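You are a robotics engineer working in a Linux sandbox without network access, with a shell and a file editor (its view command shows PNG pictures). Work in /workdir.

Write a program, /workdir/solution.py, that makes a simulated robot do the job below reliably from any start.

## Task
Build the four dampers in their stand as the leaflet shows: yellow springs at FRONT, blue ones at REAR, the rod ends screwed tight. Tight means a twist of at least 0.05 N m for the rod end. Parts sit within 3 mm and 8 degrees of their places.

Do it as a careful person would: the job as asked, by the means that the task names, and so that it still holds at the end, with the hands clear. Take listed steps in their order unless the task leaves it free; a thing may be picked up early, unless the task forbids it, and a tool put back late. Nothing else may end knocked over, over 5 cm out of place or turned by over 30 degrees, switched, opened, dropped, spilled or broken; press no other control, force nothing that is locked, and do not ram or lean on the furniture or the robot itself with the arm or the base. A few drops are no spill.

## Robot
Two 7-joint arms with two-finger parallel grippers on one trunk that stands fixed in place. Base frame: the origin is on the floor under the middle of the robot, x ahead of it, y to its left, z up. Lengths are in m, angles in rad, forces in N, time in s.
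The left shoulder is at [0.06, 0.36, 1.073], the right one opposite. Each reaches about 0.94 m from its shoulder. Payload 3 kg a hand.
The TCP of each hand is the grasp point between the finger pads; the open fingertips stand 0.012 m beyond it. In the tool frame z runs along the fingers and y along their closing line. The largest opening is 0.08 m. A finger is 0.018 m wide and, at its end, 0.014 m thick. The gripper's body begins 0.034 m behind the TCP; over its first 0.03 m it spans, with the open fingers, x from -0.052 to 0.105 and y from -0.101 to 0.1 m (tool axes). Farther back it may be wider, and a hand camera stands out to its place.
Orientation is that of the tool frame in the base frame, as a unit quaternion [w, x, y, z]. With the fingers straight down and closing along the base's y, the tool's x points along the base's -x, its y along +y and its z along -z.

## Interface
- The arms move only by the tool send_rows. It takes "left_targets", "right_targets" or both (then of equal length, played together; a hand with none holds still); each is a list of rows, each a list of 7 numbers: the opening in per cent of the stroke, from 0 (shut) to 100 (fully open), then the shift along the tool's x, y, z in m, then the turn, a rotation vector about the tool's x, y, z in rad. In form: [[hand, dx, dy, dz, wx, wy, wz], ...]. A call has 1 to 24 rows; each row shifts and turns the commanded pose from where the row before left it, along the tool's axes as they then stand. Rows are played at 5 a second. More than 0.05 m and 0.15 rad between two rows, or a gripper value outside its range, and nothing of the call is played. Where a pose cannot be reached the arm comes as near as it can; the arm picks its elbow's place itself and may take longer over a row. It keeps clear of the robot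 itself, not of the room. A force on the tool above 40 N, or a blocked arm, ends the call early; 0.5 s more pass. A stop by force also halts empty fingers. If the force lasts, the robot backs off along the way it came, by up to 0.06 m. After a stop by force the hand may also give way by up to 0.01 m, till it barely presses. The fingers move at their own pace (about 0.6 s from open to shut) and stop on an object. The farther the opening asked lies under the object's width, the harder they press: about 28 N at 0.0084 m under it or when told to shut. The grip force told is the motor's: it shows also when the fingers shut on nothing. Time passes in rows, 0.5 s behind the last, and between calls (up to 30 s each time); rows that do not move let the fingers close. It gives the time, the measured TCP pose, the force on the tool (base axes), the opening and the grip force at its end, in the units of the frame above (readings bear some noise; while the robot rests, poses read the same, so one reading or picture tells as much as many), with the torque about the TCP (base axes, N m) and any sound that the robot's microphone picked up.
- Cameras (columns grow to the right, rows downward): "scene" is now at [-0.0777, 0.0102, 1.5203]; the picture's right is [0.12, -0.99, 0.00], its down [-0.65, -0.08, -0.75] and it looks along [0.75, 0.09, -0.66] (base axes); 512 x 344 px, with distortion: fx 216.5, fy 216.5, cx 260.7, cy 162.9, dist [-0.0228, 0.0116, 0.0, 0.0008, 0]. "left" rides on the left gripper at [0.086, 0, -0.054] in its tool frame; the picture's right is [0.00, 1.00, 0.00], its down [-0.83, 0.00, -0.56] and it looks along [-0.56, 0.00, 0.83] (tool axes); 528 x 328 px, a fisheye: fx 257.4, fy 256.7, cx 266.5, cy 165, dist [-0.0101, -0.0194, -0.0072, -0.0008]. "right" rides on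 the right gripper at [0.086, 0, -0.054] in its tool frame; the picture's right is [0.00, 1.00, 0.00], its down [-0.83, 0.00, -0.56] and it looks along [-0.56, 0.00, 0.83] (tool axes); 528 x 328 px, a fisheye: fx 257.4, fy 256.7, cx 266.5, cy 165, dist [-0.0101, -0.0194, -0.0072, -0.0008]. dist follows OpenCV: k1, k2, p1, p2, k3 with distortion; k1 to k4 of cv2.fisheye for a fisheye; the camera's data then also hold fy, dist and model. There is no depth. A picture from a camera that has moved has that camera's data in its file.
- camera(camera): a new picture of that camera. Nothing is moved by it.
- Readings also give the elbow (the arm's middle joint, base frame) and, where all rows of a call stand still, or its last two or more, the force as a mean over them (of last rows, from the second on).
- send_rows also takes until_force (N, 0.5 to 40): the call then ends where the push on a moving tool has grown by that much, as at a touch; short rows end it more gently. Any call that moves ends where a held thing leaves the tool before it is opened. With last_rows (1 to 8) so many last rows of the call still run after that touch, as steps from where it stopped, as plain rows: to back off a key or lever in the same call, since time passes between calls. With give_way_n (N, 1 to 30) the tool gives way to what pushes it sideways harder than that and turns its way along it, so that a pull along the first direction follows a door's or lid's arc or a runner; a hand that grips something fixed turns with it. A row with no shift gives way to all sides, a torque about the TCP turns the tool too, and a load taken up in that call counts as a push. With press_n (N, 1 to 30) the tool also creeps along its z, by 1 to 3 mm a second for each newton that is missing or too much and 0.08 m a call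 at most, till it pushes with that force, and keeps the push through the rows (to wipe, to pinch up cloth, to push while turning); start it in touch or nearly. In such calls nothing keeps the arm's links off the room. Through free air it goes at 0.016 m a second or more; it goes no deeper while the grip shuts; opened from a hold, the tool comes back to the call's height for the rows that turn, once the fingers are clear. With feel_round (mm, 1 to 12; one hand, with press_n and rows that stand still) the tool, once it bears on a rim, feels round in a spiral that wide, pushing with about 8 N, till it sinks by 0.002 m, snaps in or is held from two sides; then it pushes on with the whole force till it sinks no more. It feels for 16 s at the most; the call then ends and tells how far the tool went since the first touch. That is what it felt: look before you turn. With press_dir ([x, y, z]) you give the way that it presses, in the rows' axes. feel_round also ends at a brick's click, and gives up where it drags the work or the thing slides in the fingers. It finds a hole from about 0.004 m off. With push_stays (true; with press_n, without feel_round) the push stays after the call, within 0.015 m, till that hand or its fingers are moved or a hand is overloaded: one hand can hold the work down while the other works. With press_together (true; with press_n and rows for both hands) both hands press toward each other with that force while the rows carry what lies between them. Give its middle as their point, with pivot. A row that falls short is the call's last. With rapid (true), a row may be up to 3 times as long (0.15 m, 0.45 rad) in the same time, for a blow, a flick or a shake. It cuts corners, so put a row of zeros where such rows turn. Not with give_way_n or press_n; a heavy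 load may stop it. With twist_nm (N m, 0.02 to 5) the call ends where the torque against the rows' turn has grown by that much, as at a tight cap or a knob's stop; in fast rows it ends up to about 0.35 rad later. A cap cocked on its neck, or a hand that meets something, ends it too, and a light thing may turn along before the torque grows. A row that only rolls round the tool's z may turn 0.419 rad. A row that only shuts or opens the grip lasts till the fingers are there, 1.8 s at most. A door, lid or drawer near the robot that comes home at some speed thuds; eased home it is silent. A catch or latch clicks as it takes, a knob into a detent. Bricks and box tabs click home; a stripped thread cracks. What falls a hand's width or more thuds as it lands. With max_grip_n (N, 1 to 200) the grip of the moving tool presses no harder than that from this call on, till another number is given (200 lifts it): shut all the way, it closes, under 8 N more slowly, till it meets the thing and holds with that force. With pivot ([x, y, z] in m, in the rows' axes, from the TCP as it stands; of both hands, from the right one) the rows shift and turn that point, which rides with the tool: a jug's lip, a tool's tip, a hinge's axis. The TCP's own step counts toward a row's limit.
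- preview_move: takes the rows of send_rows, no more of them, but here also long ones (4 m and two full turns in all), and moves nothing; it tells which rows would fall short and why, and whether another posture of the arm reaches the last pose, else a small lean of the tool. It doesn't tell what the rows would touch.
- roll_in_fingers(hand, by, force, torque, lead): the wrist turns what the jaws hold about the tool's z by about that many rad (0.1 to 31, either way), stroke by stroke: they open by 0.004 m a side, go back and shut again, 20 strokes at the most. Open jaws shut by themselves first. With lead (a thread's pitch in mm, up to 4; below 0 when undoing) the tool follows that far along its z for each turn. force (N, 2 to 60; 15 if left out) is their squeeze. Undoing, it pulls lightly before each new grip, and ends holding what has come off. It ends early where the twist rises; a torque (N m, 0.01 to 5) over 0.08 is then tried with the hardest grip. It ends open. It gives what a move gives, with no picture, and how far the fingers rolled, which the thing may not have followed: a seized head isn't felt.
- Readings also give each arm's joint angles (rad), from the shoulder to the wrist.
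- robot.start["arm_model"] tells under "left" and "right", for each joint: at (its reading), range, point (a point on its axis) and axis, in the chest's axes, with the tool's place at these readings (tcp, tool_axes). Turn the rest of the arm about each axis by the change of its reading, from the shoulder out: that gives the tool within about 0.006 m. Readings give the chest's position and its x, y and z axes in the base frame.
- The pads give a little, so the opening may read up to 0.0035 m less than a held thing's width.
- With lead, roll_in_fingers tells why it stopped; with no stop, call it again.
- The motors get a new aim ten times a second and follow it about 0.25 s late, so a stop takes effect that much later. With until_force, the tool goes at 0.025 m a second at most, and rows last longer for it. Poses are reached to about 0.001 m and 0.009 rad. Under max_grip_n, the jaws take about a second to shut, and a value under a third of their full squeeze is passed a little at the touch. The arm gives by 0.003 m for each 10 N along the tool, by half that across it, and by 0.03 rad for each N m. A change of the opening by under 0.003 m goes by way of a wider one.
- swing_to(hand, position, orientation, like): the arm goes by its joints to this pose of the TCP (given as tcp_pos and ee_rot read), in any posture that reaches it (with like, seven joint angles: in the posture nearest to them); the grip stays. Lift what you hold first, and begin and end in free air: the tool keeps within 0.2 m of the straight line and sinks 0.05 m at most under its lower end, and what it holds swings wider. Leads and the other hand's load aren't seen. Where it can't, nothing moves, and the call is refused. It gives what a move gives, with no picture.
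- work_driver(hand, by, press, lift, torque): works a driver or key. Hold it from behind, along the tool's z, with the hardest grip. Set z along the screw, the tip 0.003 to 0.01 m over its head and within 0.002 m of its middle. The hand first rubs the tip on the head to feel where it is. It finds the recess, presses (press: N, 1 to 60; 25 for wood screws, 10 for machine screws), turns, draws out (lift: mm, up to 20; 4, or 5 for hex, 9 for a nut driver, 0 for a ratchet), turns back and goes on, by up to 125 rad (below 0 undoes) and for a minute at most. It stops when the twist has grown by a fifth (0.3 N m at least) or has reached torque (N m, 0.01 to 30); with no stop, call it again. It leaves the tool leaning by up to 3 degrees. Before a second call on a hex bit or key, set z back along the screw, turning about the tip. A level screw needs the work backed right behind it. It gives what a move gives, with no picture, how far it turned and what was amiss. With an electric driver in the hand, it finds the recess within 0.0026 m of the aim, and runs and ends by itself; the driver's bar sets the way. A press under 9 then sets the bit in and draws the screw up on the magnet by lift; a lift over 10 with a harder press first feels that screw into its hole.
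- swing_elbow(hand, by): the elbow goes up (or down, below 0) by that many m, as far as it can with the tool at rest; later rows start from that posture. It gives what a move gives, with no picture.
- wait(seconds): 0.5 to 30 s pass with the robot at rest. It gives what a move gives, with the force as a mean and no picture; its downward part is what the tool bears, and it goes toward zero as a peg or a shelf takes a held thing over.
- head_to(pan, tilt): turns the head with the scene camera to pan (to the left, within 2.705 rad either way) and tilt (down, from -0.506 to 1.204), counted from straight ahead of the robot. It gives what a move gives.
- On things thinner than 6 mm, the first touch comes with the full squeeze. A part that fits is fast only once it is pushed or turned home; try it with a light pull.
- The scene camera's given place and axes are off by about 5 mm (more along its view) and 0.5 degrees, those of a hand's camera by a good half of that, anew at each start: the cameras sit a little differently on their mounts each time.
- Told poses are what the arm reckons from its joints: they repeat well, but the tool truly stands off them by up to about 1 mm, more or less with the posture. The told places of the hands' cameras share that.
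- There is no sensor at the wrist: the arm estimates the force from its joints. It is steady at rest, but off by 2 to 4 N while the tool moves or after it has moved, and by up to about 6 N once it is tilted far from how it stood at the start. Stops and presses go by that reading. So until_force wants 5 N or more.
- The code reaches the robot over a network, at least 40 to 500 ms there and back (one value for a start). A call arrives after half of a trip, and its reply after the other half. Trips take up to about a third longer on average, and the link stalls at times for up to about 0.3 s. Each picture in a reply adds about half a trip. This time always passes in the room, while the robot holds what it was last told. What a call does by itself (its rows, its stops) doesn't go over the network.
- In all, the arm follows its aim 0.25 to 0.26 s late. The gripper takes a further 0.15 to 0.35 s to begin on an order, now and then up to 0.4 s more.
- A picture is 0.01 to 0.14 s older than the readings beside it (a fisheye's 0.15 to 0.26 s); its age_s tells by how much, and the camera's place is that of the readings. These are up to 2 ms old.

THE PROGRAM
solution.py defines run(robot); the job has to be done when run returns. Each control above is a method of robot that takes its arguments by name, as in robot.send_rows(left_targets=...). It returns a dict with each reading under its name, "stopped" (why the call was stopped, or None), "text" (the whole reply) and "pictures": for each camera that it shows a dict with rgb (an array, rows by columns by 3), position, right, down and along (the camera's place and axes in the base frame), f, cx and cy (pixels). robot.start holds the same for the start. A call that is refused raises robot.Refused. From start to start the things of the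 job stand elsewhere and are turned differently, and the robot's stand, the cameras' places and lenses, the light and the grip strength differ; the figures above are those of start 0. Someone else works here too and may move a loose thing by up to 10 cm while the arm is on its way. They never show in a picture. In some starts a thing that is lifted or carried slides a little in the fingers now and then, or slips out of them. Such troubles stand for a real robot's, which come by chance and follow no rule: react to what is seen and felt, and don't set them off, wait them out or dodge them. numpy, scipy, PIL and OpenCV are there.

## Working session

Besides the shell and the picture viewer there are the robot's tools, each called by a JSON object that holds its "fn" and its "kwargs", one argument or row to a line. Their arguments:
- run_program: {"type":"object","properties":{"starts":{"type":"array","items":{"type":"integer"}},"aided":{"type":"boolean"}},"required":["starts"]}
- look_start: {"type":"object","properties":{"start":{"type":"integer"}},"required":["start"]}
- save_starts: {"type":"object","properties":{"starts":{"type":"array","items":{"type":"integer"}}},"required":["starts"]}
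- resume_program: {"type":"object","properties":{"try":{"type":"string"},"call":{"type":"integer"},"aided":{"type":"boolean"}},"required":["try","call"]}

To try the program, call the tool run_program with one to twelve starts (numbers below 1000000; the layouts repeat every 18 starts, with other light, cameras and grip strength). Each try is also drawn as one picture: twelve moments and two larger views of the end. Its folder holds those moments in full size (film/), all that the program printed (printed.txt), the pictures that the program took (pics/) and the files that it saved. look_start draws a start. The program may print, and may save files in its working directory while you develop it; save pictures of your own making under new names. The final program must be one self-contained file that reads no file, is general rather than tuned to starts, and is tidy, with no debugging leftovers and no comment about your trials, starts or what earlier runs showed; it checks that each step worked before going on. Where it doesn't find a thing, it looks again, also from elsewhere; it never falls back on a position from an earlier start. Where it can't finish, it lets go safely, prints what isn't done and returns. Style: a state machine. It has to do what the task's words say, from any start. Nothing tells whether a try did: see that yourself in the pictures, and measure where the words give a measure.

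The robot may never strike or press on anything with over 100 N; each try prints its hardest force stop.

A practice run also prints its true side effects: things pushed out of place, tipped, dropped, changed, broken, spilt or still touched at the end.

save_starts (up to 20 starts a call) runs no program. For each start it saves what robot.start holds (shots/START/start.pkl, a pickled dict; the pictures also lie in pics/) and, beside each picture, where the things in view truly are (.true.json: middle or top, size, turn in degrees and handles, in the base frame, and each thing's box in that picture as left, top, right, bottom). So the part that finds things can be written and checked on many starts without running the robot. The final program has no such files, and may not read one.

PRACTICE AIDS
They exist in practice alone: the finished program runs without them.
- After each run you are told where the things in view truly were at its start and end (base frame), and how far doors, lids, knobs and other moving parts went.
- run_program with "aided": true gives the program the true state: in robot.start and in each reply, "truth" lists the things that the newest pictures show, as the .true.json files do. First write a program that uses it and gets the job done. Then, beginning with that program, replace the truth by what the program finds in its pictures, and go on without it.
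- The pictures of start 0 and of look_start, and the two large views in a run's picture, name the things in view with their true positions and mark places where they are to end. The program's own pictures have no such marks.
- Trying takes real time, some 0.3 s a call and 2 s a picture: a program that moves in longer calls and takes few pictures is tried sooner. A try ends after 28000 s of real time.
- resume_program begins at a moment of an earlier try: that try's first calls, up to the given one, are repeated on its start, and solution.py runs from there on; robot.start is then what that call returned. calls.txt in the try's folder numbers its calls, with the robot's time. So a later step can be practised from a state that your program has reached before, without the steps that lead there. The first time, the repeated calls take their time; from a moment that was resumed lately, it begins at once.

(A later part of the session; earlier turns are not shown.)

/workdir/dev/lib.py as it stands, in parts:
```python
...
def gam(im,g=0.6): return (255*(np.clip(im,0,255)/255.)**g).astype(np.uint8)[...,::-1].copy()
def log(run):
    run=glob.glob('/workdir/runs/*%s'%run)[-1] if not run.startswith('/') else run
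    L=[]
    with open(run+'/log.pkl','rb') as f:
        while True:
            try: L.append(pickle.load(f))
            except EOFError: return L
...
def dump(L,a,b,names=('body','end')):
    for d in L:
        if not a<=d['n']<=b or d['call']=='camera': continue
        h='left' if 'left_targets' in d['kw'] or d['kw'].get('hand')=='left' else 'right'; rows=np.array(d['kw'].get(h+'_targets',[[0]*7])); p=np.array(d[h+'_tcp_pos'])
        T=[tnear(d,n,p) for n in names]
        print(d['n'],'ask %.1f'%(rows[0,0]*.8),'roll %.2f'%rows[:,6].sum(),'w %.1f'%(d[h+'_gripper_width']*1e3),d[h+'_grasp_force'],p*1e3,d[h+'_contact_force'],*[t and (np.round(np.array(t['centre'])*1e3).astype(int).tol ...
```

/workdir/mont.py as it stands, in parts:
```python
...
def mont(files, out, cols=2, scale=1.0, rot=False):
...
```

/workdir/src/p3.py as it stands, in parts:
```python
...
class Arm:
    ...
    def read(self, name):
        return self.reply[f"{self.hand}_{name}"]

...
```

View /workdir/tmp/a.png

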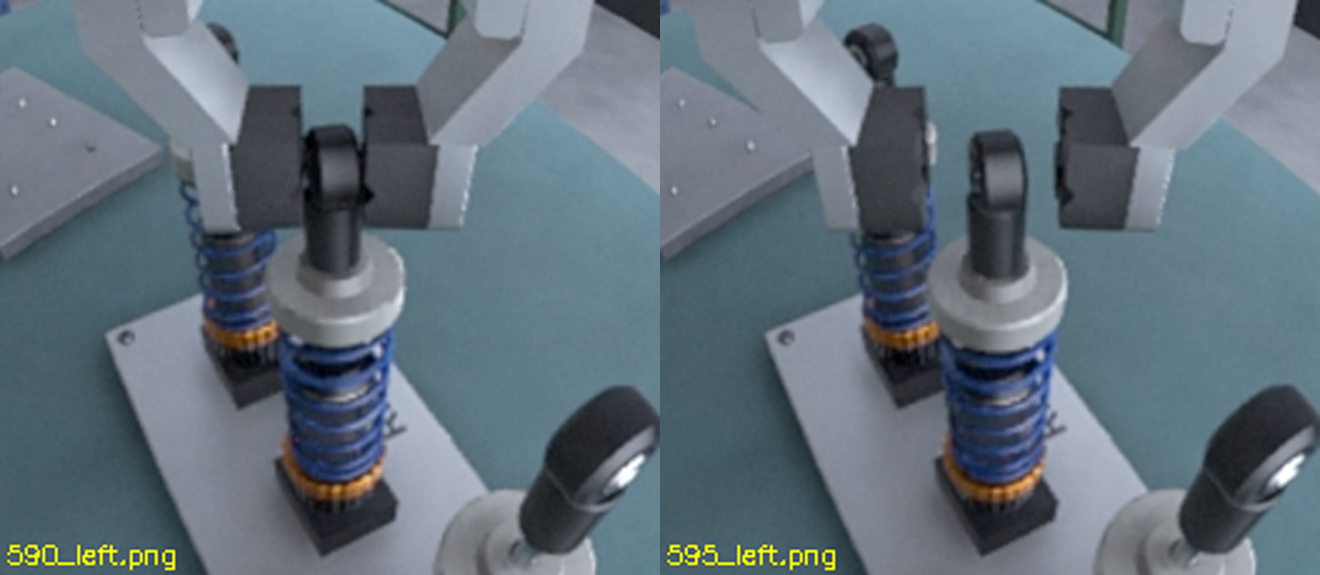

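```bash
cd /workdir && ls . src dev runs && cat src/p0.py src/c0.py src/p1.py
```

```text
.:
crop.py
dev
mk.sh
mont.py
pics
runs
shots
show.sh
solution.py
src
start0
sum.sh
tmp

dev:
ba.py
base.py
cam.py
e1.py
e10.py
e11.py
e2.py
e3.py
e4.py
e5.py
e6.py
e7.py
e8.py
e9.py
fit_stand.py
lib.py
t1.py
x0.py
x1.py

runs:
002_start0
003_start0
004_start0
005_start0
006_start0
007_start0
008_start0
009_start0
010_start0
011_start0
012_start0
013_start0
014_start0
015_start0
016_start0
017_start0
018_start0
019_start0
020_start0
021_start0
022_start1
022_start2
023_start3
023_start4
023_start5
023_start6
023_start7
023_start8
024_start1
024_start2
024_start7
024_start9
025_start1

src:
c0.py
p0.py
p1.py
p3.py
"""Builds four dampers in their stand: bodies, springs, cups, then rod ends screwed tight.

Lengths are in m, angles in rad, forces in N; positions are in the robot's base frame.
"""
import cv2
import numpy as np
from scipy.spatial.transform import Rotation

MM = 0.001
UP = np.array([0.0, 0.0, 1.0])
HANDS = ("left", "right")
SIDE = {"left": 1.0, "right": -1.0}


def turn(vector):
    return Rotation.from_rotvec(vector).as_matrix()


def turn_vector(matrix):
    return Rotation.from_matrix(matrix).as_rotvec()


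def unit(vector):
    return vector / (np.linalg.norm(vector, axis=-1, keepdims=True) + 1e-12)


def heading(angle):
    return np.array([np.cos(angle), np.sin(angle), 0.0])


def wrap(angle, period=2 * np.pi):
    return (angle + period / 2) % period - period / 2


def tool_axes(yaw=0.0, pitch=0.0):
    """Fingers down, the camera facing along yaw; pitch tips the fingers forward."""
    return turn(UP * yaw) @ turn([0.0, -pitch, 0.0]) @ np.diag([-1.0, 1.0, -1.0])


CAMERA_PLACE = np.array([0.086, 0.0, -0.054])
CAMERA_AXES = np.array([[0.0, 1.0, 0.0], [-0.829, 0.0, -0.559], [-0.559, 0.0, 0.829]]).T
PITCH = 0.056
BLOCK_HALF = np.array([0.012, 0.014, 0.0065])
PLATE_HALF = np.array([0.0415, 0.1245, 0.002])
BLOCK_TOP_GUESS = 0.76
STROKE = 0.08
# ---------------------------------------------------------------- pictures

class View:
    """A fisheye picture of a hand camera. mount corrects the camera's told place and axes."""

    def __init__(self, picture, mount, opening):
        self.image = cv2.GaussianBlur(np.asarray(picture["rgb"], np.float32), (0, 0), 0.6)
        left, _, right = np.linalg.svd(np.array([picture[k] for k in ("right", "down", "along")]).T)
        self.told_axes = left @ right
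        self.told_place = np.array(picture["position"], float)
        self.focal = np.array([picture["f"], picture["fy"]])
        self.centre = np.array([picture["cx"], picture["cy"]])
        self.lens = np.r_[np.array(picture["dist"])[::-1], 1.0]
        self.opening = opening
        self.remount(mount)

    def remount(self, mount):
        self.place = self.told_place + self.told_axes @ mount[:3]
        self.axes = self.told_axes @ turn(mount[3:])

    def project(self, points):
        local = (points - self.place) @ self.axes
        aside = np.hypot(local[..., 0], local[..., 1]) + 1e-12
        angle = np.arctan2(aside, local[..., 2])
        bent = angle * np.polyval(self.lens, np.minimum(angle, 1.25) ** 2)
        return local[..., :2] * (bent / aside)[..., None] * self.focal + self.centre

    def sees(self, points):
        """Whether the points are in the picture and not behind a finger."""
        pixel = self.project(points)
        size = np.array(self.image.shape[1::-1])
        framed = ((pixel > 3) & (pixel < size - 4)).all(-1)
        framed &= np.linalg.norm((pixel - self.centre) / self.focal, axis=-1) < 0.98
        ray = (points - self.place) @ self.told_axes @ CAMERA_AXES.T
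        eye = CAMERA_PLACE + CAMERA_AXES @ self.told_axes.T @ (self.place - self.told_place)
        for face in (0.0095, -0.0095):
            share = (face - eye[0]) / np.minimum(ray[..., 0], -1e-6)
            across = np.abs(eye[1] + share * ray[..., 1]) - self.opening / 2
            depth = eye[2] + share * ray[..., 2]
            framed &= ~((share < 1) & (depth < 0.014) & (across > -0.001)
                        & (across < 0.017 + np.maximum(-depth, 0)))
        return framed

    def colours(self, pixels, image=None, method=cv2.INTER_LINEAR):
        """The picture's values at an array of pixels."""
        image = self.image if image is None else image
        flat = pixels.reshape(-1, 2).astype(np.float32)
        table = np.pad(flat, ((0, -len(flat) % 256), (0, 0))).reshape(-1, 256, 2)
        values = cv2.remap(image, table, None, method, borderMode=cv2.BORDER_REPLICATE)
        values = values.reshape((-1,) + image.shape[2:])[:len(flat)]
        return values.reshape(pixels.shape[:-1] + image.shape[2:])

    def find_edges(self, points, tangents, outward, reach, polarity):
        """Looks across the expected edges. Gives found pixels, edge normals and weights."""
        pixel = self.project(points)
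        along = self.project(points + 1e-4 * tangents) - pixel
        normal = unit(np.c_[-along[:, 1], along[:, 0]])
        normal[((self.project(points + 1e-4 * outward) - pixel) * normal).sum(1) < 0] *= -1
        offsets = np.arange(-reach - 1, reach + 1.01, 0.25)
        line = self.colours(pixel[:, None] + offsets[:, None] * normal[:, None], method=cv2.INTER_CUBIC)
        step = line[:, 4:] - line[:, :-4]
        slope = np.where(polarity[:, None] != 0, polarity[:, None] * step.mean(-1),
                         np.linalg.norm(step, axis=-1) / np.sqrt(3))
        before, middle, after = slope[:, :-2], slope[:, 1:-1], slope[:, 2:]
        peaks = middle * ((middle >= before) & (middle >= after))
        best = np.arange(len(pixel)), peaks.argmax(1)
        bend = before[best] - 2 * middle[best] + after[best] - 1e-9
        shift = offsets[3:-3][best[1]] + np.clip((before[best] - after[best]) / bend / 8, -0.25, 0.25)
        weight = self.sees(points) * (peaks[best] > 2) * np.minimum(peaks[best] / 10, 1)
        return pixel + shift[:, None] * normal, normal, weight


def improve(misses, guess, prior, spread, tolerance):
    """Robust least squares on misses(x), in pixels, with a normal prior on x."""
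    for _ in range(2):
        now = misses(guess)
        slopes = np.array([(misses(guess + step) - now) / 1e-5 for step in 1e-5 * np.eye(len(guess))]).T
        change = np.zeros(len(guess))
        for _ in range(6):
            weight = 4 / (1 + ((now + slopes @ change) / tolerance) ** 2)
            change = np.linalg.solve(slopes.T * weight @ slopes + np.diag(spread ** -2.0),
                                     (prior - guess) / spread ** 2 - slopes.T @ (weight * now))
        guess = guess + change
    return guess


def table_grid(centre, half, step):
    xs, ys = (np.arange(c - h, c + h + step / 2, step) for c, h in zip(centre, half))
    return np.stack(np.meshgrid(xs, ys, [centre[2]], indexing="ij"), -1)[:, :, 0]


# ---------------------------------------------------------------- the stand

def spot_stand(views):
    """Finds a row of four dark blocks on a lighter plate. Gives [x, y, z, yaw], or None."""
    step = 0.002
    grid = table_grid((0.72, 0.0, BLOCK_TOP_GUESS - 0.004), (0.26, 0.36), step)
    contrast, count = np.zeros(grid.shape[:2]), np.zeros(grid.shape[:2])
    for view in views:
        light = np.log(view.colours(view.project(grid)).mean(-1) + 8)
        seen = cv2.erode(view.sees(grid).astype(np.uint8), np.ones((15, 15)))
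        around = cv2.morphologyEx(cv2.blur(light, (3, 3)), cv2.MORPH_CLOSE, np.ones((23, 23)))
        contrast += seen * cv2.blur(np.minimum(around - light, 0.35), (11, 13))
        count += seen
    contrast = (contrast / np.maximum(count, 1)).astype(np.float32)
    best, found = 0.12, None
    for yaw in np.arange(-0.8, 0.801, 0.02):
        row = [cv2.warpAffine(contrast, np.c_[np.eye(2), k * PITCH / step * heading(-yaw)[:2]],
                              contrast.shape[::-1]) for k in np.arange(-1.5, 1.6, 0.5)]
        score = (np.min(row[::2], 0) + np.mean(row[::2], 0)) / 2 - np.mean(row[1::2], 0)
        if score.max() > best:
            best = score.max()
            found = np.r_[grid.reshape(-1, 3)[score.argmax(), :2], BLOCK_TOP_GUESS, yaw]
    return found


def box_outline(eye, centre, half, step, flat=False):
    """Rows of point, tangent and outward direction along a box's outline as seen from eye."""
    rows = []
    for axis, (a, b) in enumerate(((1, 2), (0, 2), (0, 1))):
        for sign_a, sign_b in ((-1, -1), (-1, 1), (1, -1), (1, 1)):
            faces = sign_a * (eye - centre)[a] > half[a], sign_b * (eye - centre)[b] > half[b]
            if faces[0] == faces[1] or flat and not (b == 2 and faces[1]):
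                continue
            out = sign_a * np.eye(3)[a] + sign_b * np.eye(3)[b]
            for share in np.linspace(-0.8, 0.8, max(2, int(2 * half[axis] / step))):
                rows.append([centre + (out + share * np.eye(3)[axis]) * half, np.eye(3)[axis], out])
    return rows


def fit_stand(views, guess):
    """Fits the stand and the camera's mount to edges. Gives both and the share of edges that fit."""
    prior = np.r_[guess, np.zeros(6 + 6 * len(views))]
    spread = np.r_[0.02, 0.02, 0.0003, 0.1, [0.003] * 3, [0.006] * 3, ([0.0003] * 3 + [0.0006] * 3) * len(views)]

    def placed(x, k, points):
        views[k].remount(x[4:10] + x[10 + 6 * k:16 + 6 * k])
        return points @ turn(UP * x[3]).T + x[:3]

    def misses(x):
        return np.concatenate([((views[k].project(placed(x, k, points)) - pixel) * normal).sum(1) * weight
                               for k, (points, pixel, normal, weight) in enumerate(edges)])

    x = prior
    for reach in (12, 9, 6, 4, 2, 1.5):
        edges, expected = [], 0
        for k, view in enumerate(views):
            axes = turn(UP * x[3])
            eye = (view.place - x[:3]) @ axes
            blocks = [row for j in range(4) for row in box_outline(
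                eye, np.array([0, (1.5 - j) * PITCH, -BLOCK_HALF[2]]), BLOCK_HALF, 0.003)]
            plate = box_outline(eye, -UP * (2 * BLOCK_HALF[2] + PLATE_HALF[2]), PLATE_HALF, 0.006, flat=True)
            points, tangents, outward = np.swapaxes(blocks + plate, 0, 1)
            pixel, normal, weight = view.find_edges(placed(x, k, points), tangents @ axes.T, outward @ axes.T,
                                                    reach, np.r_[np.ones(len(blocks)), np.zeros(len(plate))])
            edges.append([values[weight > 0] for values in (points, pixel, normal, weight)])
            expected += view.sees(placed(x, k, points)).sum()
        x = improve(misses, x, prior, spread, reach / 5)
    fitting = np.abs(misses(x)) < 0.6 * np.concatenate([edge[3] for edge in edges])
    return x[:4], x[4:10], fitting.sum() / max(expected, 1)
```

```bash
cd /workdir && cat src/p3.py dev/t1.py dev/lib.py mk.sh sum.sh show.sh dev/x0.py
```

```text
# ---------------------------------------------------------------- arms

class Arm:
    """One arm. Rows count from the commanded pose, so that pose is tracked here."""

    def __init__(self, robot, hand):
        self.robot, self.hand, self.reply = robot, hand, robot.start
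        self.aim, self.axes = self.pose()
        self.opening = min(self.read("gripper_width"), STROKE)
        self.shoulder = np.add(robot.start["chest position"], [0.06, 0.36 * SIDE[hand], 0.0])
        self.mount = np.zeros(6)

    def read(self, name):
        return self.reply[f"{self.hand}_{name}"]

    def pose(self):
        return np.array(self.read("tcp_pos")), Rotation.from_quat(np.roll(self.read("ee_rot"), -1)).as_matrix()

    def force(self):
        return np.array(self.read("contact_force"))

    def look(self):
        picture = self.robot.camera(camera=self.hand)["pictures"][self.hand]
        return View(picture, self.mount, self.read("gripper_width"))

    def azimuth(self, place):
        return np.arctan2(place[1] - self.shoulder[1], place[0] - self.shoulder[0])

    def slack(self, place, axes):
        """How much of the arm's length is to spare at this pose."""
        wrist = (place - self.shoulder) @ axes - [0.0, 0.0, 0.207]
        return 0.7194 - np.hypot(np.hypot(*wrist[:2]) - 0.088, wrist[2])

    def play(self, rows, **options):
        """Plays rows of shift and turn; tells whether they ran to their end."""
        for first in range(0, len(rows), 24):
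            batch = np.round(rows[first:first + 24], 4)
            targets = [[float(100 * self.opening / STROKE), *row] for row in batch.tolist()]
            self.reply = self.robot.send_rows(**{f"{self.hand}_targets": targets}, **options)
            place, axes = self.pose()
            if self.reply["stopped"]:
                self.aim, self.axes = place, axes
                return False
            for row in batch:
                self.aim, self.axes = self.aim + self.axes @ row[:3], self.axes @ turn(row[3:])
            lag = np.array([0.00055, 0.00055, 0.001]) + 0.0003 * max(np.linalg.norm(self.force()) - 5, 0)
            self.aim = place + axes @ np.clip((self.aim - place) @ axes, -lag, lag)
            self.axes = axes @ turn(np.clip(turn_vector(axes.T @ self.axes), -0.0055, 0.0055))
        return True

    def move(self, place, axes=None, step=0.04, swing=0.12, **options):
        """Goes straight to a pose in rows of at most step and swing."""
        shift = place - self.aim
        spin = np.zeros(3) if axes is None else turn_vector(self.axes.T @ axes)
        count = int(max(np.linalg.norm(shift) / step, np.linalg.norm(spin) / swing)) + 1
        rows = [np.r_[shift @ self.axes @ turn(spin * k / count), spin] / count for k in range(count)]
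        return self.play(rows + [np.zeros(6)], **options)

    def set_jaws(self, opening, **options):
        self.opening = opening
        return self.play([np.zeros(6)], **options)


def hand_boxes(opening):
    """The hand as boxes in the tool frame: x from, to; |y| from, to; z from, to."""
    half = opening / 2
    return np.array([
        [-0.022, 0.022, 0, 0.102, -0.1, -0.034], [-0.052, -0.028, 0, 0.016, -0.083, -0.043],
        [0.07, 0.105, 0, 0.022, -0.08, -0.046], [0, 0.09, 0, 0.015, -0.11, -0.065],
        [-0.05, 0.05, 0, 0.05, -0.27, -0.1], [-0.012, 0.012, half, half + 0.026, -0.034, -0.018],
        [-0.011, 0.011, half, half + 0.02, -0.018, -0.01], [-0.009, 0.009, half, half + 0.014, -0.01, 0.012]])


def clearance(place, axes, opening, points):
    """The least distance between the hand at this pose and the points."""
    local = (points - place) @ axes
    local[:, 1] = np.abs(local[:, 1])
    boxes = hand_boxes(opening)[:, None]
    gaps = np.maximum(boxes[..., ::2] - local, local - boxes[..., 1::2])
    return (np.linalg.norm(np.maximum(gaps, 0), axis=-1) + np.minimum(gaps.max(-1), 0)).min()


import pickle
PROF={'body':[(0.013,0.026),(0.0086,0.06),(0.0055,0.0675),(0.002,0.097)],'spring':[(0.012,0.052)],'cup':[(0.0125,0.013)],'end':[(0.0065,0.026)]}
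NAME={'damper body':'body','damper spring':'spring','spring cup':'cup','rod end':'end'}
HALF={'body':0.0485,'spring':0.026,'cup':0.0065,'end':0.013}
GRIP={'body':(0.066,0.028,30),'spring':(0.041,0.034,15),'cup':(0.0145,0.034,20),'end':(0.021,0.022,20)}
SEAT={'body':-0.0114,'spring':0.0176,'cup':0.0651,'end':0.0826}
def hull(kind,foot):
    P=[]
    for r,top in PROF[kind]:
        for z in np.arange(top,0,-0.008):
            for a in np.arange(8)*np.pi/4: P.append(foot+r*heading(a)+UP*z)
    return np.array(P)
class Spy:
    def __init__(s,robot): s.r=robot; s.start=robot.start; s.Refused=robot.Refused; s.n=0; s.log=[]; s.truth=robot.start.get('truth',[]); s.w={h:robot.start[h+'_gripper_width'] for h in HANDS}; s.tag=''
    def __getattr__(s,name):
        def f(**kw):
            o=getattr(s.r,name)(**kw); s.n+=1; s.truth=o.get('truth',[])
            d={k:v for k,v in o.items() if k not in('pictures',)}; d.update(call=name,kw=kw,n=s.n,tag=s.tag)
            if name=='camera': d['pic']=o['pictures'][kw['camera']]; d['opening']=s.w.get(kw['camera'])
            else: s.w={h:o[h+'_gripper_width'] for h in HANDS}
            if o.get('stopped'): print('   STOP',s.n,s.tag,o['stopped'])
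            with open('log.pkl','ab') as fh: pickle.dump(d,fh)
            return o
        return f
def run(robot):
    robot=Spy(robot)
    A={h:Arm(robot,h) for h in HANDS}
    def T(kind=None): return [dict(kind=NAME[t['name']],foot=np.array(t['centre'])-UP*HALF[NAME[t['name']]],yaw=np.radians(t['yaw']),tilt=t['tilt'],c=np.array(t['centre'])) for t in robot.truth if t['name'] in NAME and kind in(None,NAME[t['name']])]
    def near(kind,p): return min(T(kind),key=lambda t:np.linalg.norm(t['foot']-p),default=None)
    def park(a): a.move(np.array([0.5,0.45*SIDE[a.hand],1.0]),tool_axes(0,0.1))
    park(A['right'])
    S={}; parts=[]; EYE={}
    for h in HANDS:
        a=A[h]; s=SIDE[h]; robot.tag='survey'
        for p,y in (((0.58,0.035+0.36*s,0.98),0),((0.72,0.035+0.26*s,0.98),-0.3*s),((0.64,0.035+0.1*s,0.98),0)):
            a.move(np.array(p),tool_axes(y,0.1)); a.look()
            for t in T():
                if all(np.linalg.norm(t['foot']-q['foot'])>0.005 for q in parts): parts.append(t)
        C=np.array([0.765,0.035,0.7605]); V=[]; robot.tag='stand'
        for y,pt,back in((0,0.4,0.09),(0.9*s,0,0.02),(0,-0.25,0.02),(-1.3*s,0.2,0.05),(-2.4*s,0,0.01)):
            a.move(C+UP*0.135-back*heading(y)+[-0.01,0.02*s,0],tool_axes(y,pt)); V.append(a.look())
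        S[h],a.mount,q=fit_stand(V,np.r_[C,0]); print('stand',h,np.round(S[h]*1e3,1),np.round(a.mount*1e3,1),round(q,2))
        park(a)
    def sock(h,k): return S[h][:3]+(1.5-k)*PITCH*heading(S[h][3]+np.pi/2)
    print(len(parts),'parts'); built=[]
    wall=np.array([[0.93,y,z] for y in np.arange(-0.2,0.25,0.015) for z in np.arange(0.76,1.05,0.015)])
    for kind in('body','spring','cup','end'):
        h='left' if kind in('body','spring') else 'right'; a=A[h]; gz,op,gf=GRIP[kind]
        if kind=='cup': park(A['left'])
        for k in {'body':(3,2,1,0),'spring':(1,0,3,2)}.get(kind,(0,1,2,3)):
            def plan(cands):
                best=None
                for p in cands:
                    pts=np.vstack([hull(q['kind'],q['foot']) for q in parts+built if q is not p]+[wall])
                    seat=sock(h,k)+UP*SEAT[kind]
                    p1=pts[np.linalg.norm((pts-p['foot'])[:,:2],axis=1)<0.16]; d=np.linalg.norm((pts-seat)[:,:2],axis=1); p2=pts[(d<0.16)&(d>0.02)]
                    p1=np.vstack([p1,wall[:1]]); p2=np.vstack([p2,wall[:1]])
                    for pt in np.arange(0,0.51,0.1):
                        g=gz+0.009*np.sin(pt)-0.012*(1-np.cos(pt))
                        def cost(pl,y,P):
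                            R=tool_axes(y,pt); c=clearance(pl,R,op,P); sl=min(a.slack(pl,R),a.slack(np.r_[pl[:2],0.93],R)); tw=abs(y-a.azimuth(pl))
                            return max(0,0.005-c)*1000+20*(c<0.001)+max(0,0.025-sl)*100+100*(sl<0.012)+0.3*abs(y)+100*(tw>1.9)
                        ys=np.arange(-12,13)*np.pi/18
                        y1=wrap(p['yaw']+np.pi/2,np.pi)+ys; y2=S[h][3]+ys
                        c1=np.array([cost(p['foot']+UP*g,y,p1) for y in y1]); c2=np.array([cost(seat+UP*g,y,p2) for y in y2])
                        if kind=='end': c1+=1000*(np.abs(np.cos(ys))>0.01)
                        M=c1[:,None]+c2[None]+2*pt
                        if kind=='body': M+=1000*(np.abs(np.sin(ys[:,None]-ys[None]))>0.01)
                        i,j=np.unravel_index(M.argmin(),M.shape)
                        if best is None or M[i,j]<best[0]: best=(M[i,j],p,y1[i],y2[j],pt,g,seat)
                return best
            c,p,y1,y2,pt,g,seat=plan([q for q in parts if q['kind']==kind])
            for tries in range(4):
                print(kind,k,'cost %.1f y1 %.2f y2 %.2f pt %.1f'%(c,y1,y2,pt),p['foot'],'call',robot.n)
                robot.tag='hover %s %d'%(kind,k); a.opening=op
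                a.move(np.r_[p['foot'][:2],0.93],tool_axes(y1,pt)); a.move(p['foot']+UP*(2*HALF[kind]+0.03)); a.look()
                t=near(kind,p['foot'])
                if t is not None and np.linalg.norm(t['foot']-p['foot'])<0.003: p['foot']=t['foot']; break
                print('   MOVED',t and (t['foot'],t['tilt'])); a.move(np.r_[p['foot'][:2],0.93]); a.move(np.r_[p['foot'][0]-0.08,p['foot'][1],1.0],tool_axes(0,0.1)); a.look()
                s=SIDE[h]; parts[:]=[q for q in parts if (q['foot'][1]-0.035)*s<0]+[t for t in T() if (t['foot'][1]-0.035)*s>0 and min(np.linalg.norm((t['foot']-sock(h,j))[:2]) for j in range(4))>0.01]
                c,p,y1,y2,pt,g,seat=plan([q for q in parts if q['kind']==kind])
            robot.tag='grasp %s %d'%(kind,k)
            a.move(p['foot']+UP*g,step=0.01); a.look(); t=near(kind,p['foot'])
            if np.linalg.norm(t['foot']-p['foot'])>0.002: print('   MOVED2',t['foot'],t['tilt'])
            a.set_jaws({'body':0.009,'spring':0.018,'cup':0.019,'end':0.004}[kind])
            def rel():
                P,R=a.pose(); t=near(kind,P-UP*g); return (np.round((t['c']-P)@R*1e3).astype(int).tolist(),t['tilt'],a.read('gripper_width')) if t else None
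            o=[rel()]; robot.tag='carry %s %d'%(kind,k); parts[:]=[q for q in parts if q is not p]
            a.move(a.aim+UP*0.03,step=0.008); o.append(rel()); a.move(np.r_[a.aim[:2],0.93],step=0.025); o.append(rel())
            a.move(np.r_[seat[:2],0.93],tool_axes(y2,pt),step=0.03); o.append(rel())
            hov={'body':0.022,'spring':0.075,'cup':0.028,'end':0.012}[kind]; robot.tag='above %s %d'%(kind,k)
            a.move(seat+UP*(g+hov),tool_axes(y2,pt),step=0.015); a.look(); o.append(rel())
            f0=a.force(); robot.tag='insert %s %d'%(kind,k)
            a.move(seat+UP*(g+0.0005),step=0.004); o.append(rel()); a.look()
            print('   held',o if any(x is None or np.abs(np.subtract(x[0],o[0][0])).max()>1 or x[1]>4 for x in o) else o[0],a.read('grasp_force'),'dF',np.round(a.force()-f0,1))
            for dx,dy in((0.8,0),(-0.8,0),(0,0.8),(0,-0.8),(.8,.8),(-.8,-.8),(.8,-.8),(-.8,.8)):
                high=a.pose()[0][2]-seat[2]-g
                if high<0.0016: break
                print('   HIGH',round(high*1e3,1),robot.n); a.move(a.aim+UP*0.006); a.move(seat+UP*(g+0.0065)+[dx*MM,dy*MM,0]); a.move(a.aim-UP*0.006,step=0.002)
            robot.tag='release %s %d'%(kind,k)
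            a.set_jaws(op); a.move(np.r_[a.aim[:2],0.895],step=0.012); a.look(); t=near(kind,seat)
            print('   placed',np.round((t['foot']-seat)*1e3,1),t['tilt'],'BAD' if np.linalg.norm(t['foot']-seat)>0.004 or t['tilt']>3 else '')
            EYE[k]=y2; built.append(dict(kind=kind,foot=seat)); a.move(np.r_[a.aim[:2],0.93])
    for k in (3,2,1,0):
        h='right' if k==3 else 'left'; a=A[h]; robot.tag='screw %d'%k
        if k==2: park(A['right'])
        top=sock(h,k)+UP*0.107; top[2]=0.8675; Y0=a.azimuth(top)+np.pi/2; eye=EYE[k]; total=0; a.opening=0.022; tight=False
        y=Y0-(Y0-eye)%np.pi; a.move(top+UP*0.06,tool_axes(y)); a.move(top+UP*0.025); a.look(); n0=robot.n
        t=near('end',top)
        if t is None or np.linalg.norm(t['c']-top)>0.015 or t['tilt']>5: print('skip',k); a.move(top+UP*0.06); continue
        for stroke in range(20):
            y=Y0-(Y0-eye+0.01)%np.pi+0.01; a.move(top-UP*min(total*0.0007/2/np.pi,0.0045),tool_axes(y),step=0.008); a.set_jaws(0.01)
            if not 0.0091<a.read('gripper_width')<0.0108: print('   ODD',robot.n,a.read('gripper_width'),a.read('grasp_force'),a.force())
            while y>Y0-np.pi-0.1 and not tight:
                d=min(0.15 if a.read('grasp_force')>2.5 else 1.1,y-(Y0-np.pi-0.15)); a.play([[0,0,0,0,0,d/4]]*4); y-=d; total+=d
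                tight=a.read('grasp_force')>7.5 or a.read('gripper_width')>0.0131
            if tight:
                print('tight',k,'call',n0,round(total,1),a.read('grasp_force'),a.read('gripper_width'),near('end',top)['c'],near('end',top)['tilt'])
                for j in range(8):
                    a.play([[0,0,0,0,0,-0.075]]*2)
                    if a.read('grasp_force')<0.5: break
            a.play([[0,0,0,0,0,-0.04]]*3); a.set_jaws(0.02)
            t=near('body',top-UP*0.1)
            if t['tilt']>3: print('   TILT',robot.n,t['tilt']); break
            if tight: break
            eye=y+0.15; a.play([[0,0,0,0,0,-(np.pi+0.03)/8]]*8)
        else: print('NOT TIGHT',k,near('end',top)['c'])
        a.move(top+UP*0.025,step=0.008); a.look(); a.move(top+UP*0.06)
    park(A['left'])
    print(' '*3000)
import glob,json,pickle,sys,time,os
sys.path[:0]=['/workdir','/workdir/dev']
for f in ['p0','c0','p1','p2','p3','p4']:
    if os.path.exists('/workdir/src/%s.py'%f): exec(compile(open('/workdir/src/%s.py'%f).read(),'/workdir/src/%s.py'%f,'exec'))
np.set_printoptions(suppress=True,linewidth=200,precision=2)
from mont import mont
def loadp(png):
    p=json.load(open(png[:-4]+'.json')); p['rgb']=cv2.imread(png)[...,::-1].copy(); return p
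def gam(im,g=0.6): return (255*(np.clip(im,0,255)/255.)**g).astype(np.uint8)[...,::-1].copy()
def log(run):
    run=glob.glob('/workdir/runs/*%s'%run)[-1] if not run.startswith('/') else run
    L=[]
    with open(run+'/log.pkl','rb') as f:
        while True:
            try: L.append(pickle.load(f))
            except EOFError: return L
def tnear(d,name,p):
    T=[t for t in d.get('truth',[]) if name in t['name']]
    return min(T,key=lambda t:np.linalg.norm(np.array(t['centre'])-p),default=None)
def dump(L,a,b,names=('body','end')):
    for d in L:
        if not a<=d['n']<=b or d['call']=='camera': continue
        h='left' if 'left_targets' in d['kw'] or d['kw'].get('hand')=='left' else 'right'; rows=np.array(d['kw'].get(h+'_targets',[[0]*7])); p=np.array(d[h+'_tcp_pos'])
        T=[tnear(d,n,p) for n in names]
        print(d['n'],'ask %.1f'%(rows[0,0]*.8),'roll %.2f'%rows[:,6].sum(),'w %.1f'%(d[h+'_gripper_width']*1e3),d[h+'_grasp_force'],p*1e3,d[h+'_contact_force'],*[t and (np.round(np.array(t['centre'])*1e3).astype(int).tolist(),t['yaw'],t['tilt']) for t in T],'STOP' if d['stopped'] else '')
#!/bin/bash
cd /workdir; cat src/p0.py src/c0.py src/p1.py $(ls src/p2.py 2>/dev/null) src/p3.py "$@" > solution.py; python3 -c "import ast;ast.parse(open('solution.py').read())"
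#!/bin/bash
P=$(ls -d runs/* | tail -1 | sed 's/_start.*//')
for R in ${P}_*; do echo $R; ./show.sh $R 250 | grep -E "STOP|MOVED|held \[|BAD|ODD|TILT|ight |TIGHT|skip|Error|HIGH|cost ([2-9]|[0-9][0-9])" | sed 's/the commanded pose.*//'; done
#!/bin/bash
R=${1:-$(ls -d runs/* | tail -1)}
grep -v "^ *$" $R/printed.txt | sed -e 's/ rot \[[^]]*\]//' -e 's/ \[\]$//' -e 's/ left / /;s/ right / /' | grep -v ^move | cut -c1-${2:-400}
import pickle
def tn(r,name,p): return min([t for t in r['truth'] if name in t['name']],key=lambda t:np.linalg.norm(np.array(t['centre'])-p),default=None)
def tr(a,tag='',names=('body','end')):
    p=a.pose()[0]
    print(tag,'t %.2f w %.1f'%(a.reply['time'],a.read('gripper_width')*1e3),a.read('grasp_force'),np.round(p*1e3,1),a.force(),*[t and (np.round(np.array(t['centre'])*1e3).astype(int).tolist(),t['yaw'],t['tilt']) for t in [tn(a.reply,n,p) for n in names]],'STOP' if a.reply['stopped'] else '')
```

View /workdir/start0/pics/000_scene.png

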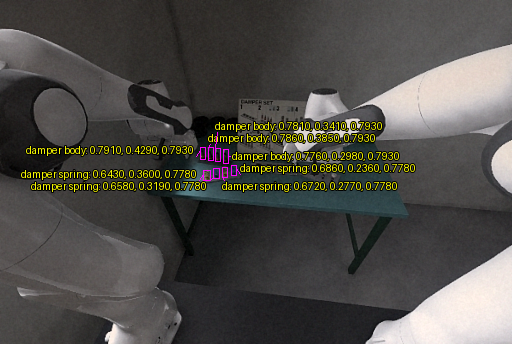

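```bash
cd /workdir && cat dev/x1.py; cat crop.py mont.py; ls runs/024_start1 runs/024_start1/film; ls shots | head -30; python3 - <<'E'
exec(open('dev/lib.py').read())
L=log('024_start1')
dump(L,515,536)
E
```

```text
def run(robot):
    a=Arm(robot,'left'); a.opening=0.01; tr(a); a.look()
    a.opening=0.02; a.play([[0,0,0.0001,0,0,0]]); tr(a,'open')
    for k in range(3):
        r=robot.preview_move(left_targets=[[25.,0,0,0,0,0,0]]); print(list(r)[:30],[(t['centre'],t['tilt']) for t in [tn(r,'end',a.aim)]] if 'truth' in r else '')
    a.look(); a.play([np.zeros(6)]); tr(a)
    a.move(a.aim+UP*0.08); a.move(a.aim,tool_axes(-0.4))
    for k in range(60):
        o=[]
        a.set_jaws(0.01); o.append(a.read('gripper_width'))
        for j in range(3): a.play([[0,0,0,0,0,0.2*(-1)**k]]); o.append(a.read('gripper_width'))
        a.set_jaws(0.02); o.append(a.read('gripper_width'))
        print(np.round(np.array(o)*1e3,1),end=' ')
    print(' '*3000)
import sys,cv2,numpy as np
from mont import mont
def crop(f):
    im=cv2.imread(f)[::-1,::-1][0:230,130:394]; im=(255*(im/255.)**0.7).astype(np.uint8).copy(); cv2.putText(im,f.split('/')[-1],(2,225),0,0.35,(0,255,255)); return im
mont([crop(f) for f in sys.argv[3:]],'tmp/a.png',int(sys.argv[1]),float(sys.argv[2]))
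import sys, cv2, numpy as np
def mont(files, out, cols=2, scale=1.0, rot=False):
    ims=[cv2.imread(f) if isinstance(f,str) else f for f in files]
    if rot: ims=[i[::-1,::-1] for i in ims]
    ims=[cv2.resize(i,None,fx=scale,fy=scale,interpolation=cv2.INTER_CUBIC) for i in ims]
    h=max(i.shape[0] for i in ims); w=max(i.shape[1] for i in ims)
    rows=(len(ims)+cols-1)//cols
    M=np.zeros((rows*h,cols*w,3),np.uint8)
    for k,i in enumerate(ims):
        M[k//cols*h:k//cols*h+i.shape[0],k%cols*w:k%cols*w+i.shape[1]]=i
        if isinstance(files[k],str): cv2.putText(M,files[k][-34:],(k%cols*w+2,k//cols*h+12),0,0.4,(0,255,255),1)
    cv2.imwrite(out,M)
if __name__=='__main__':
    mont(sys.argv[5:],sys.argv[1],int(sys.argv[2]),float(sys.argv[3]),sys.argv[4]=='1')
runs/024_start1:
calls.txt
film
film.png
log.pkl
pics
printed.txt
solution.py

runs/024_start1/film:
00_0s.png
01_40s.png
02_80s.png
03_130s.png
04_182s.png
05_256s.png
06_358s.png
07_495s.png
08_645s.png
09_798s.png
10_935s.png
11_1083s.png
0
1
10
11
12
13
14
15
16
17
2
3
4
5
6
7
8
9
515 ask 10.0 roll 1.10 w 9.3 0.6 [765.3   6.5 865. ] [-0.1, 0.0, 1.9] ([765, 6, 798], -96.0, 1) ([765, 6, 853], 129.0, 1) 
516 ask 10.0 roll 1.09 w 9.3 1.4 [765.7   6.4 864.9] [0.2, 0.1, 0.5] ([765, 6, 798], -96.0, 1) ([765, 6, 853], 66.0, 1) 
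517 ask 10.0 roll -0.12 w 9.3 0.3 [764.6   5.5 865.1] [0.0, 0.0, 1.0] ([765, 6, 798], -89.0, 1) ([764, 5, 854], 72.0, 1) 
518 ask 20.0 roll 0.00 w 20.1 0.0 [765.    6.  864.8] [0.0, -0.5, 0.8] ([765, 7, 797], -89.0, 0) ([765, 7, 853], 72.0, 0) 
519 ask 20.0 roll -3.17 w 20.1 0.0 [765.4   6.3 864.2] [0.7, 0.5, 1.1] ([765, 7, 797], -89.0, 0) ([765, 7, 853], 72.0, 0) 
520 ask 20.0 roll -0.00 w 20.1 0.0 [765.5   6.3 864.7] [0.4, 0.4, 1.1] ([765, 7, 797], -89.0, 0) ([765, 7, 853], 72.0, 0) 
521 ask 10.0 roll 0.00 w 10.2 0.0 [765.5   6.3 864.7] [0.7, 0.4, 1.0] ([765, 7, 798], -89.0, 0) ([765, 7, 853], 72.0, 0) 
522 ask 10.0 roll 1.10 w 9.6 0.0 [765.5   6.4 864.6] [-0.5, 0.0, 1.6] ([765, 7, 798], -95.0, 0) ([765, 6, 853], 11.0, 0) 
523 ask 10.0 roll 1.10 w 9.6 1.0 [764.7   6.  864.5] [-0.5, 0.5, 1.3] ([765, 7, 798], -96.0, 1) ([765, 6, 853], -50.0, 1) 
524 ask 10.0 roll 1.09 w 9.6 1.0 [765.2   6.  864.5] [-0.3, 0.2, -0.4] ([765, 7, 798], -96.0, 0) ([765, 6, 853], -112.0, 0) 
525 ask 10.0 roll -0.12 w 9.6 0.1 [765.3   6.8 864.8] [-0.8, 0.2, -0.1] ([765, 7, 798], -95.0, 0) ([765, 7, 853], -112.0, 0) 
526 ask 20.0 roll 0.00 w 19.5 0.1 [765.5   6.9 864.8] [-0.6, 0.0, -0.4] ([765, 7, 797], -95.0, 0) ([765, 7, 853], -112.0, 0) 
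527 ask 20.0 roll -3.17 w 19.5 0.2 [765.3   5.8 863.9] [-0.7, 0.3, -0.4] ([765, 7, 797], -95.0, 0) ([765, 7, 853], -112.0, 0) 
528 ask 20.0 roll -0.00 w 19.5 0.1 [765.4   5.9 864.3] [-0.5, 0.3, 0.4] ([765, 7, 797], -95.0, 0) ([765, 7, 853], -112.0, 0) 
529 ask 10.0 roll 0.00 w 9.3 1.3 [765.4   5.9 864.3] [-0.7, 0.2, 0.3] ([765, 7, 798], -95.0, 0) ([765, 7, 853], -112.0, 0) 
530 ask 10.0 roll 1.10 w 9.3 1.2 [765.2   6.1 864.3] [0.5, -0.1, 0.0] ([765, 6, 798], -95.0, 1) ([766, 6, 853], -168.0, 1) 
531 ask 10.0 roll 1.10 w 9.3 1.1 [765.    6.3 864.2] [-1.2, 0.5, 0.9] ([765, 6, 798], -95.0, 1) ([765, 5, 853], 128.0, 1) 
532 ask 10.0 roll 1.09 w 9.3 1.2 [765.1   6.  864.2] [0.3, 1.2, 0.0] ([765, 6, 798], -95.0, 1) ([764, 5, 853], 66.0, 1) 
533 ask 10.0 roll -0.12 w 9.3 0.2 [765.7   5.6 864. ] [0.1, 1.4, -0.1] ([765, 6, 798], -89.0, 1) ([765, 5, 853], 72.0, 1) 
534 ask 20.0 roll 0.00 w 20.1 0.2 [765.8   5.7 864. ] [0.3, 1.4, -0.2] ([767, 16, 799], -90.0, 13) ([770, 28, 853], 73.0, 13) 
535 ask 20.0 roll 0.00 w 20.1 0.1 [764.9   6.2 892.2] [0.2, -0.3, 0.2] ([767, 16, 799], -90.0, 13) ([770, 28, 853], 73.0, 13) 
```

```bash
cd /workdir && python3 - <<'E'
exec(open('dev/lib.py').read())
L=log('023_start3')
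P=[d for d in L if d['call']=='camera']
print([(d['n'],d['tag']) for d in P])
ims=[gam(d['pic']['rgb'],0.7)[::-1,::-1].copy() for d in P if d['tag'] in('screw 2','above end 2','hover end 2','hover cup 1','above cup 1')]
mont(ims,'tmp/a.png',2,1.5)
E
```

```text
[(3, 'survey'), (5, 'survey'), (7, 'survey'), (9, 'stand'), (11, 'stand'), (13, 'stand'), (15, 'stand'), (17, 'stand'), (20, 'survey'), (22, 'survey'), (24, 'survey'), (26, 'stand'), (28, 'stand'), (30, 'stand'), (32, 'stand'), (34, 'stand'), (38, 'hover body 3'), (40, 'grasp body 3'), (46, 'above body 3'), (48, 'insert body 3'), (51, 'release body 3'), (55, 'hover body 2'), (57, 'grasp body 2'), (63, 'above body 2'), (65, 'insert body 2'), (68, 'release body 2'), (72, 'hover body 1'), (74, 'grasp body 1'), (80, 'above body 1'), (82, 'insert body 1'), (85, 'release body 1'), (89, 'hover body 0'), (91, 'grasp body 0'), (97, 'above body 0'), (99, 'insert body 0'), (102, 'release body 0'), (106, 'hover spring 1'), (108, 'grasp spring 1'), (114, 'above spring 1'), (116, 'insert spring 1'), (119, 'release spring 1'), (123, 'hover spring 0'), (125, 'grasp spring 0'), (131, 'above spring 0'), (133, 'insert spring 0'), (136, 'release spring 0'), (140, 'hover spring 3'), (142, 'grasp spring 3'), (148, 'above spring 3'), (150, 'insert spring 3'), (153, 'release spring 3'), (157, 'hover spring 2'), (159, 'grasp spring 2'), (165, 'above spring 2'), (167, 'insert spring 2'), (170, 'release spring 2'), (175, 'hover cup 0'), (177, 'grasp cup 0'), (183, 'above cup 0'), (185, 'insert cup 0'), (188, 'release cup 0'), (192, 'hover cup 1'), (194, 'grasp cup 1'), (200, 'above cup 1'), (202, 'insert cup 1'), (205, 'release cup 1'), (209, 'hover cup 2'), (211, 'grasp cup 2'), (217, 'above cup 2'), (219, 'insert cup 2'), (222, 'release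 cup 2'), (226, 'hover cup 3'), (228, 'grasp cup 3'), (234, 'above cup 3'), (236, 'insert cup 3'), (239, 'release cup 3'), (243, 'hover end 0'), (245, 'grasp end 0'), (251, 'above end 0'), (253, 'insert end 0'), (256, 'release end 0'), (260, 'hover end 1'), (262, 'grasp end 1'), (268, 'above end 1'), (270, 'insert end 1'), (273, 'release end 1'), (277, 'hover end 2'), (279, 'grasp end 2'), (285, 'above end 2'), (287, 'insert end 2'), (290, 'release end 2'), (294, 'hover end 3'), (296, 'grasp end 3'), (302, 'above end 3'), (304, 'insert end 3'), (307, 'release end 3'), (311, 'screw 3'), (353, 'screw 3'), (358, 'screw 2'), (413, 'screw 2'), (417, 'screw 1'), (424, 'screw 1'), (428, 'screw 0'), (466, 'screw 0')]
```

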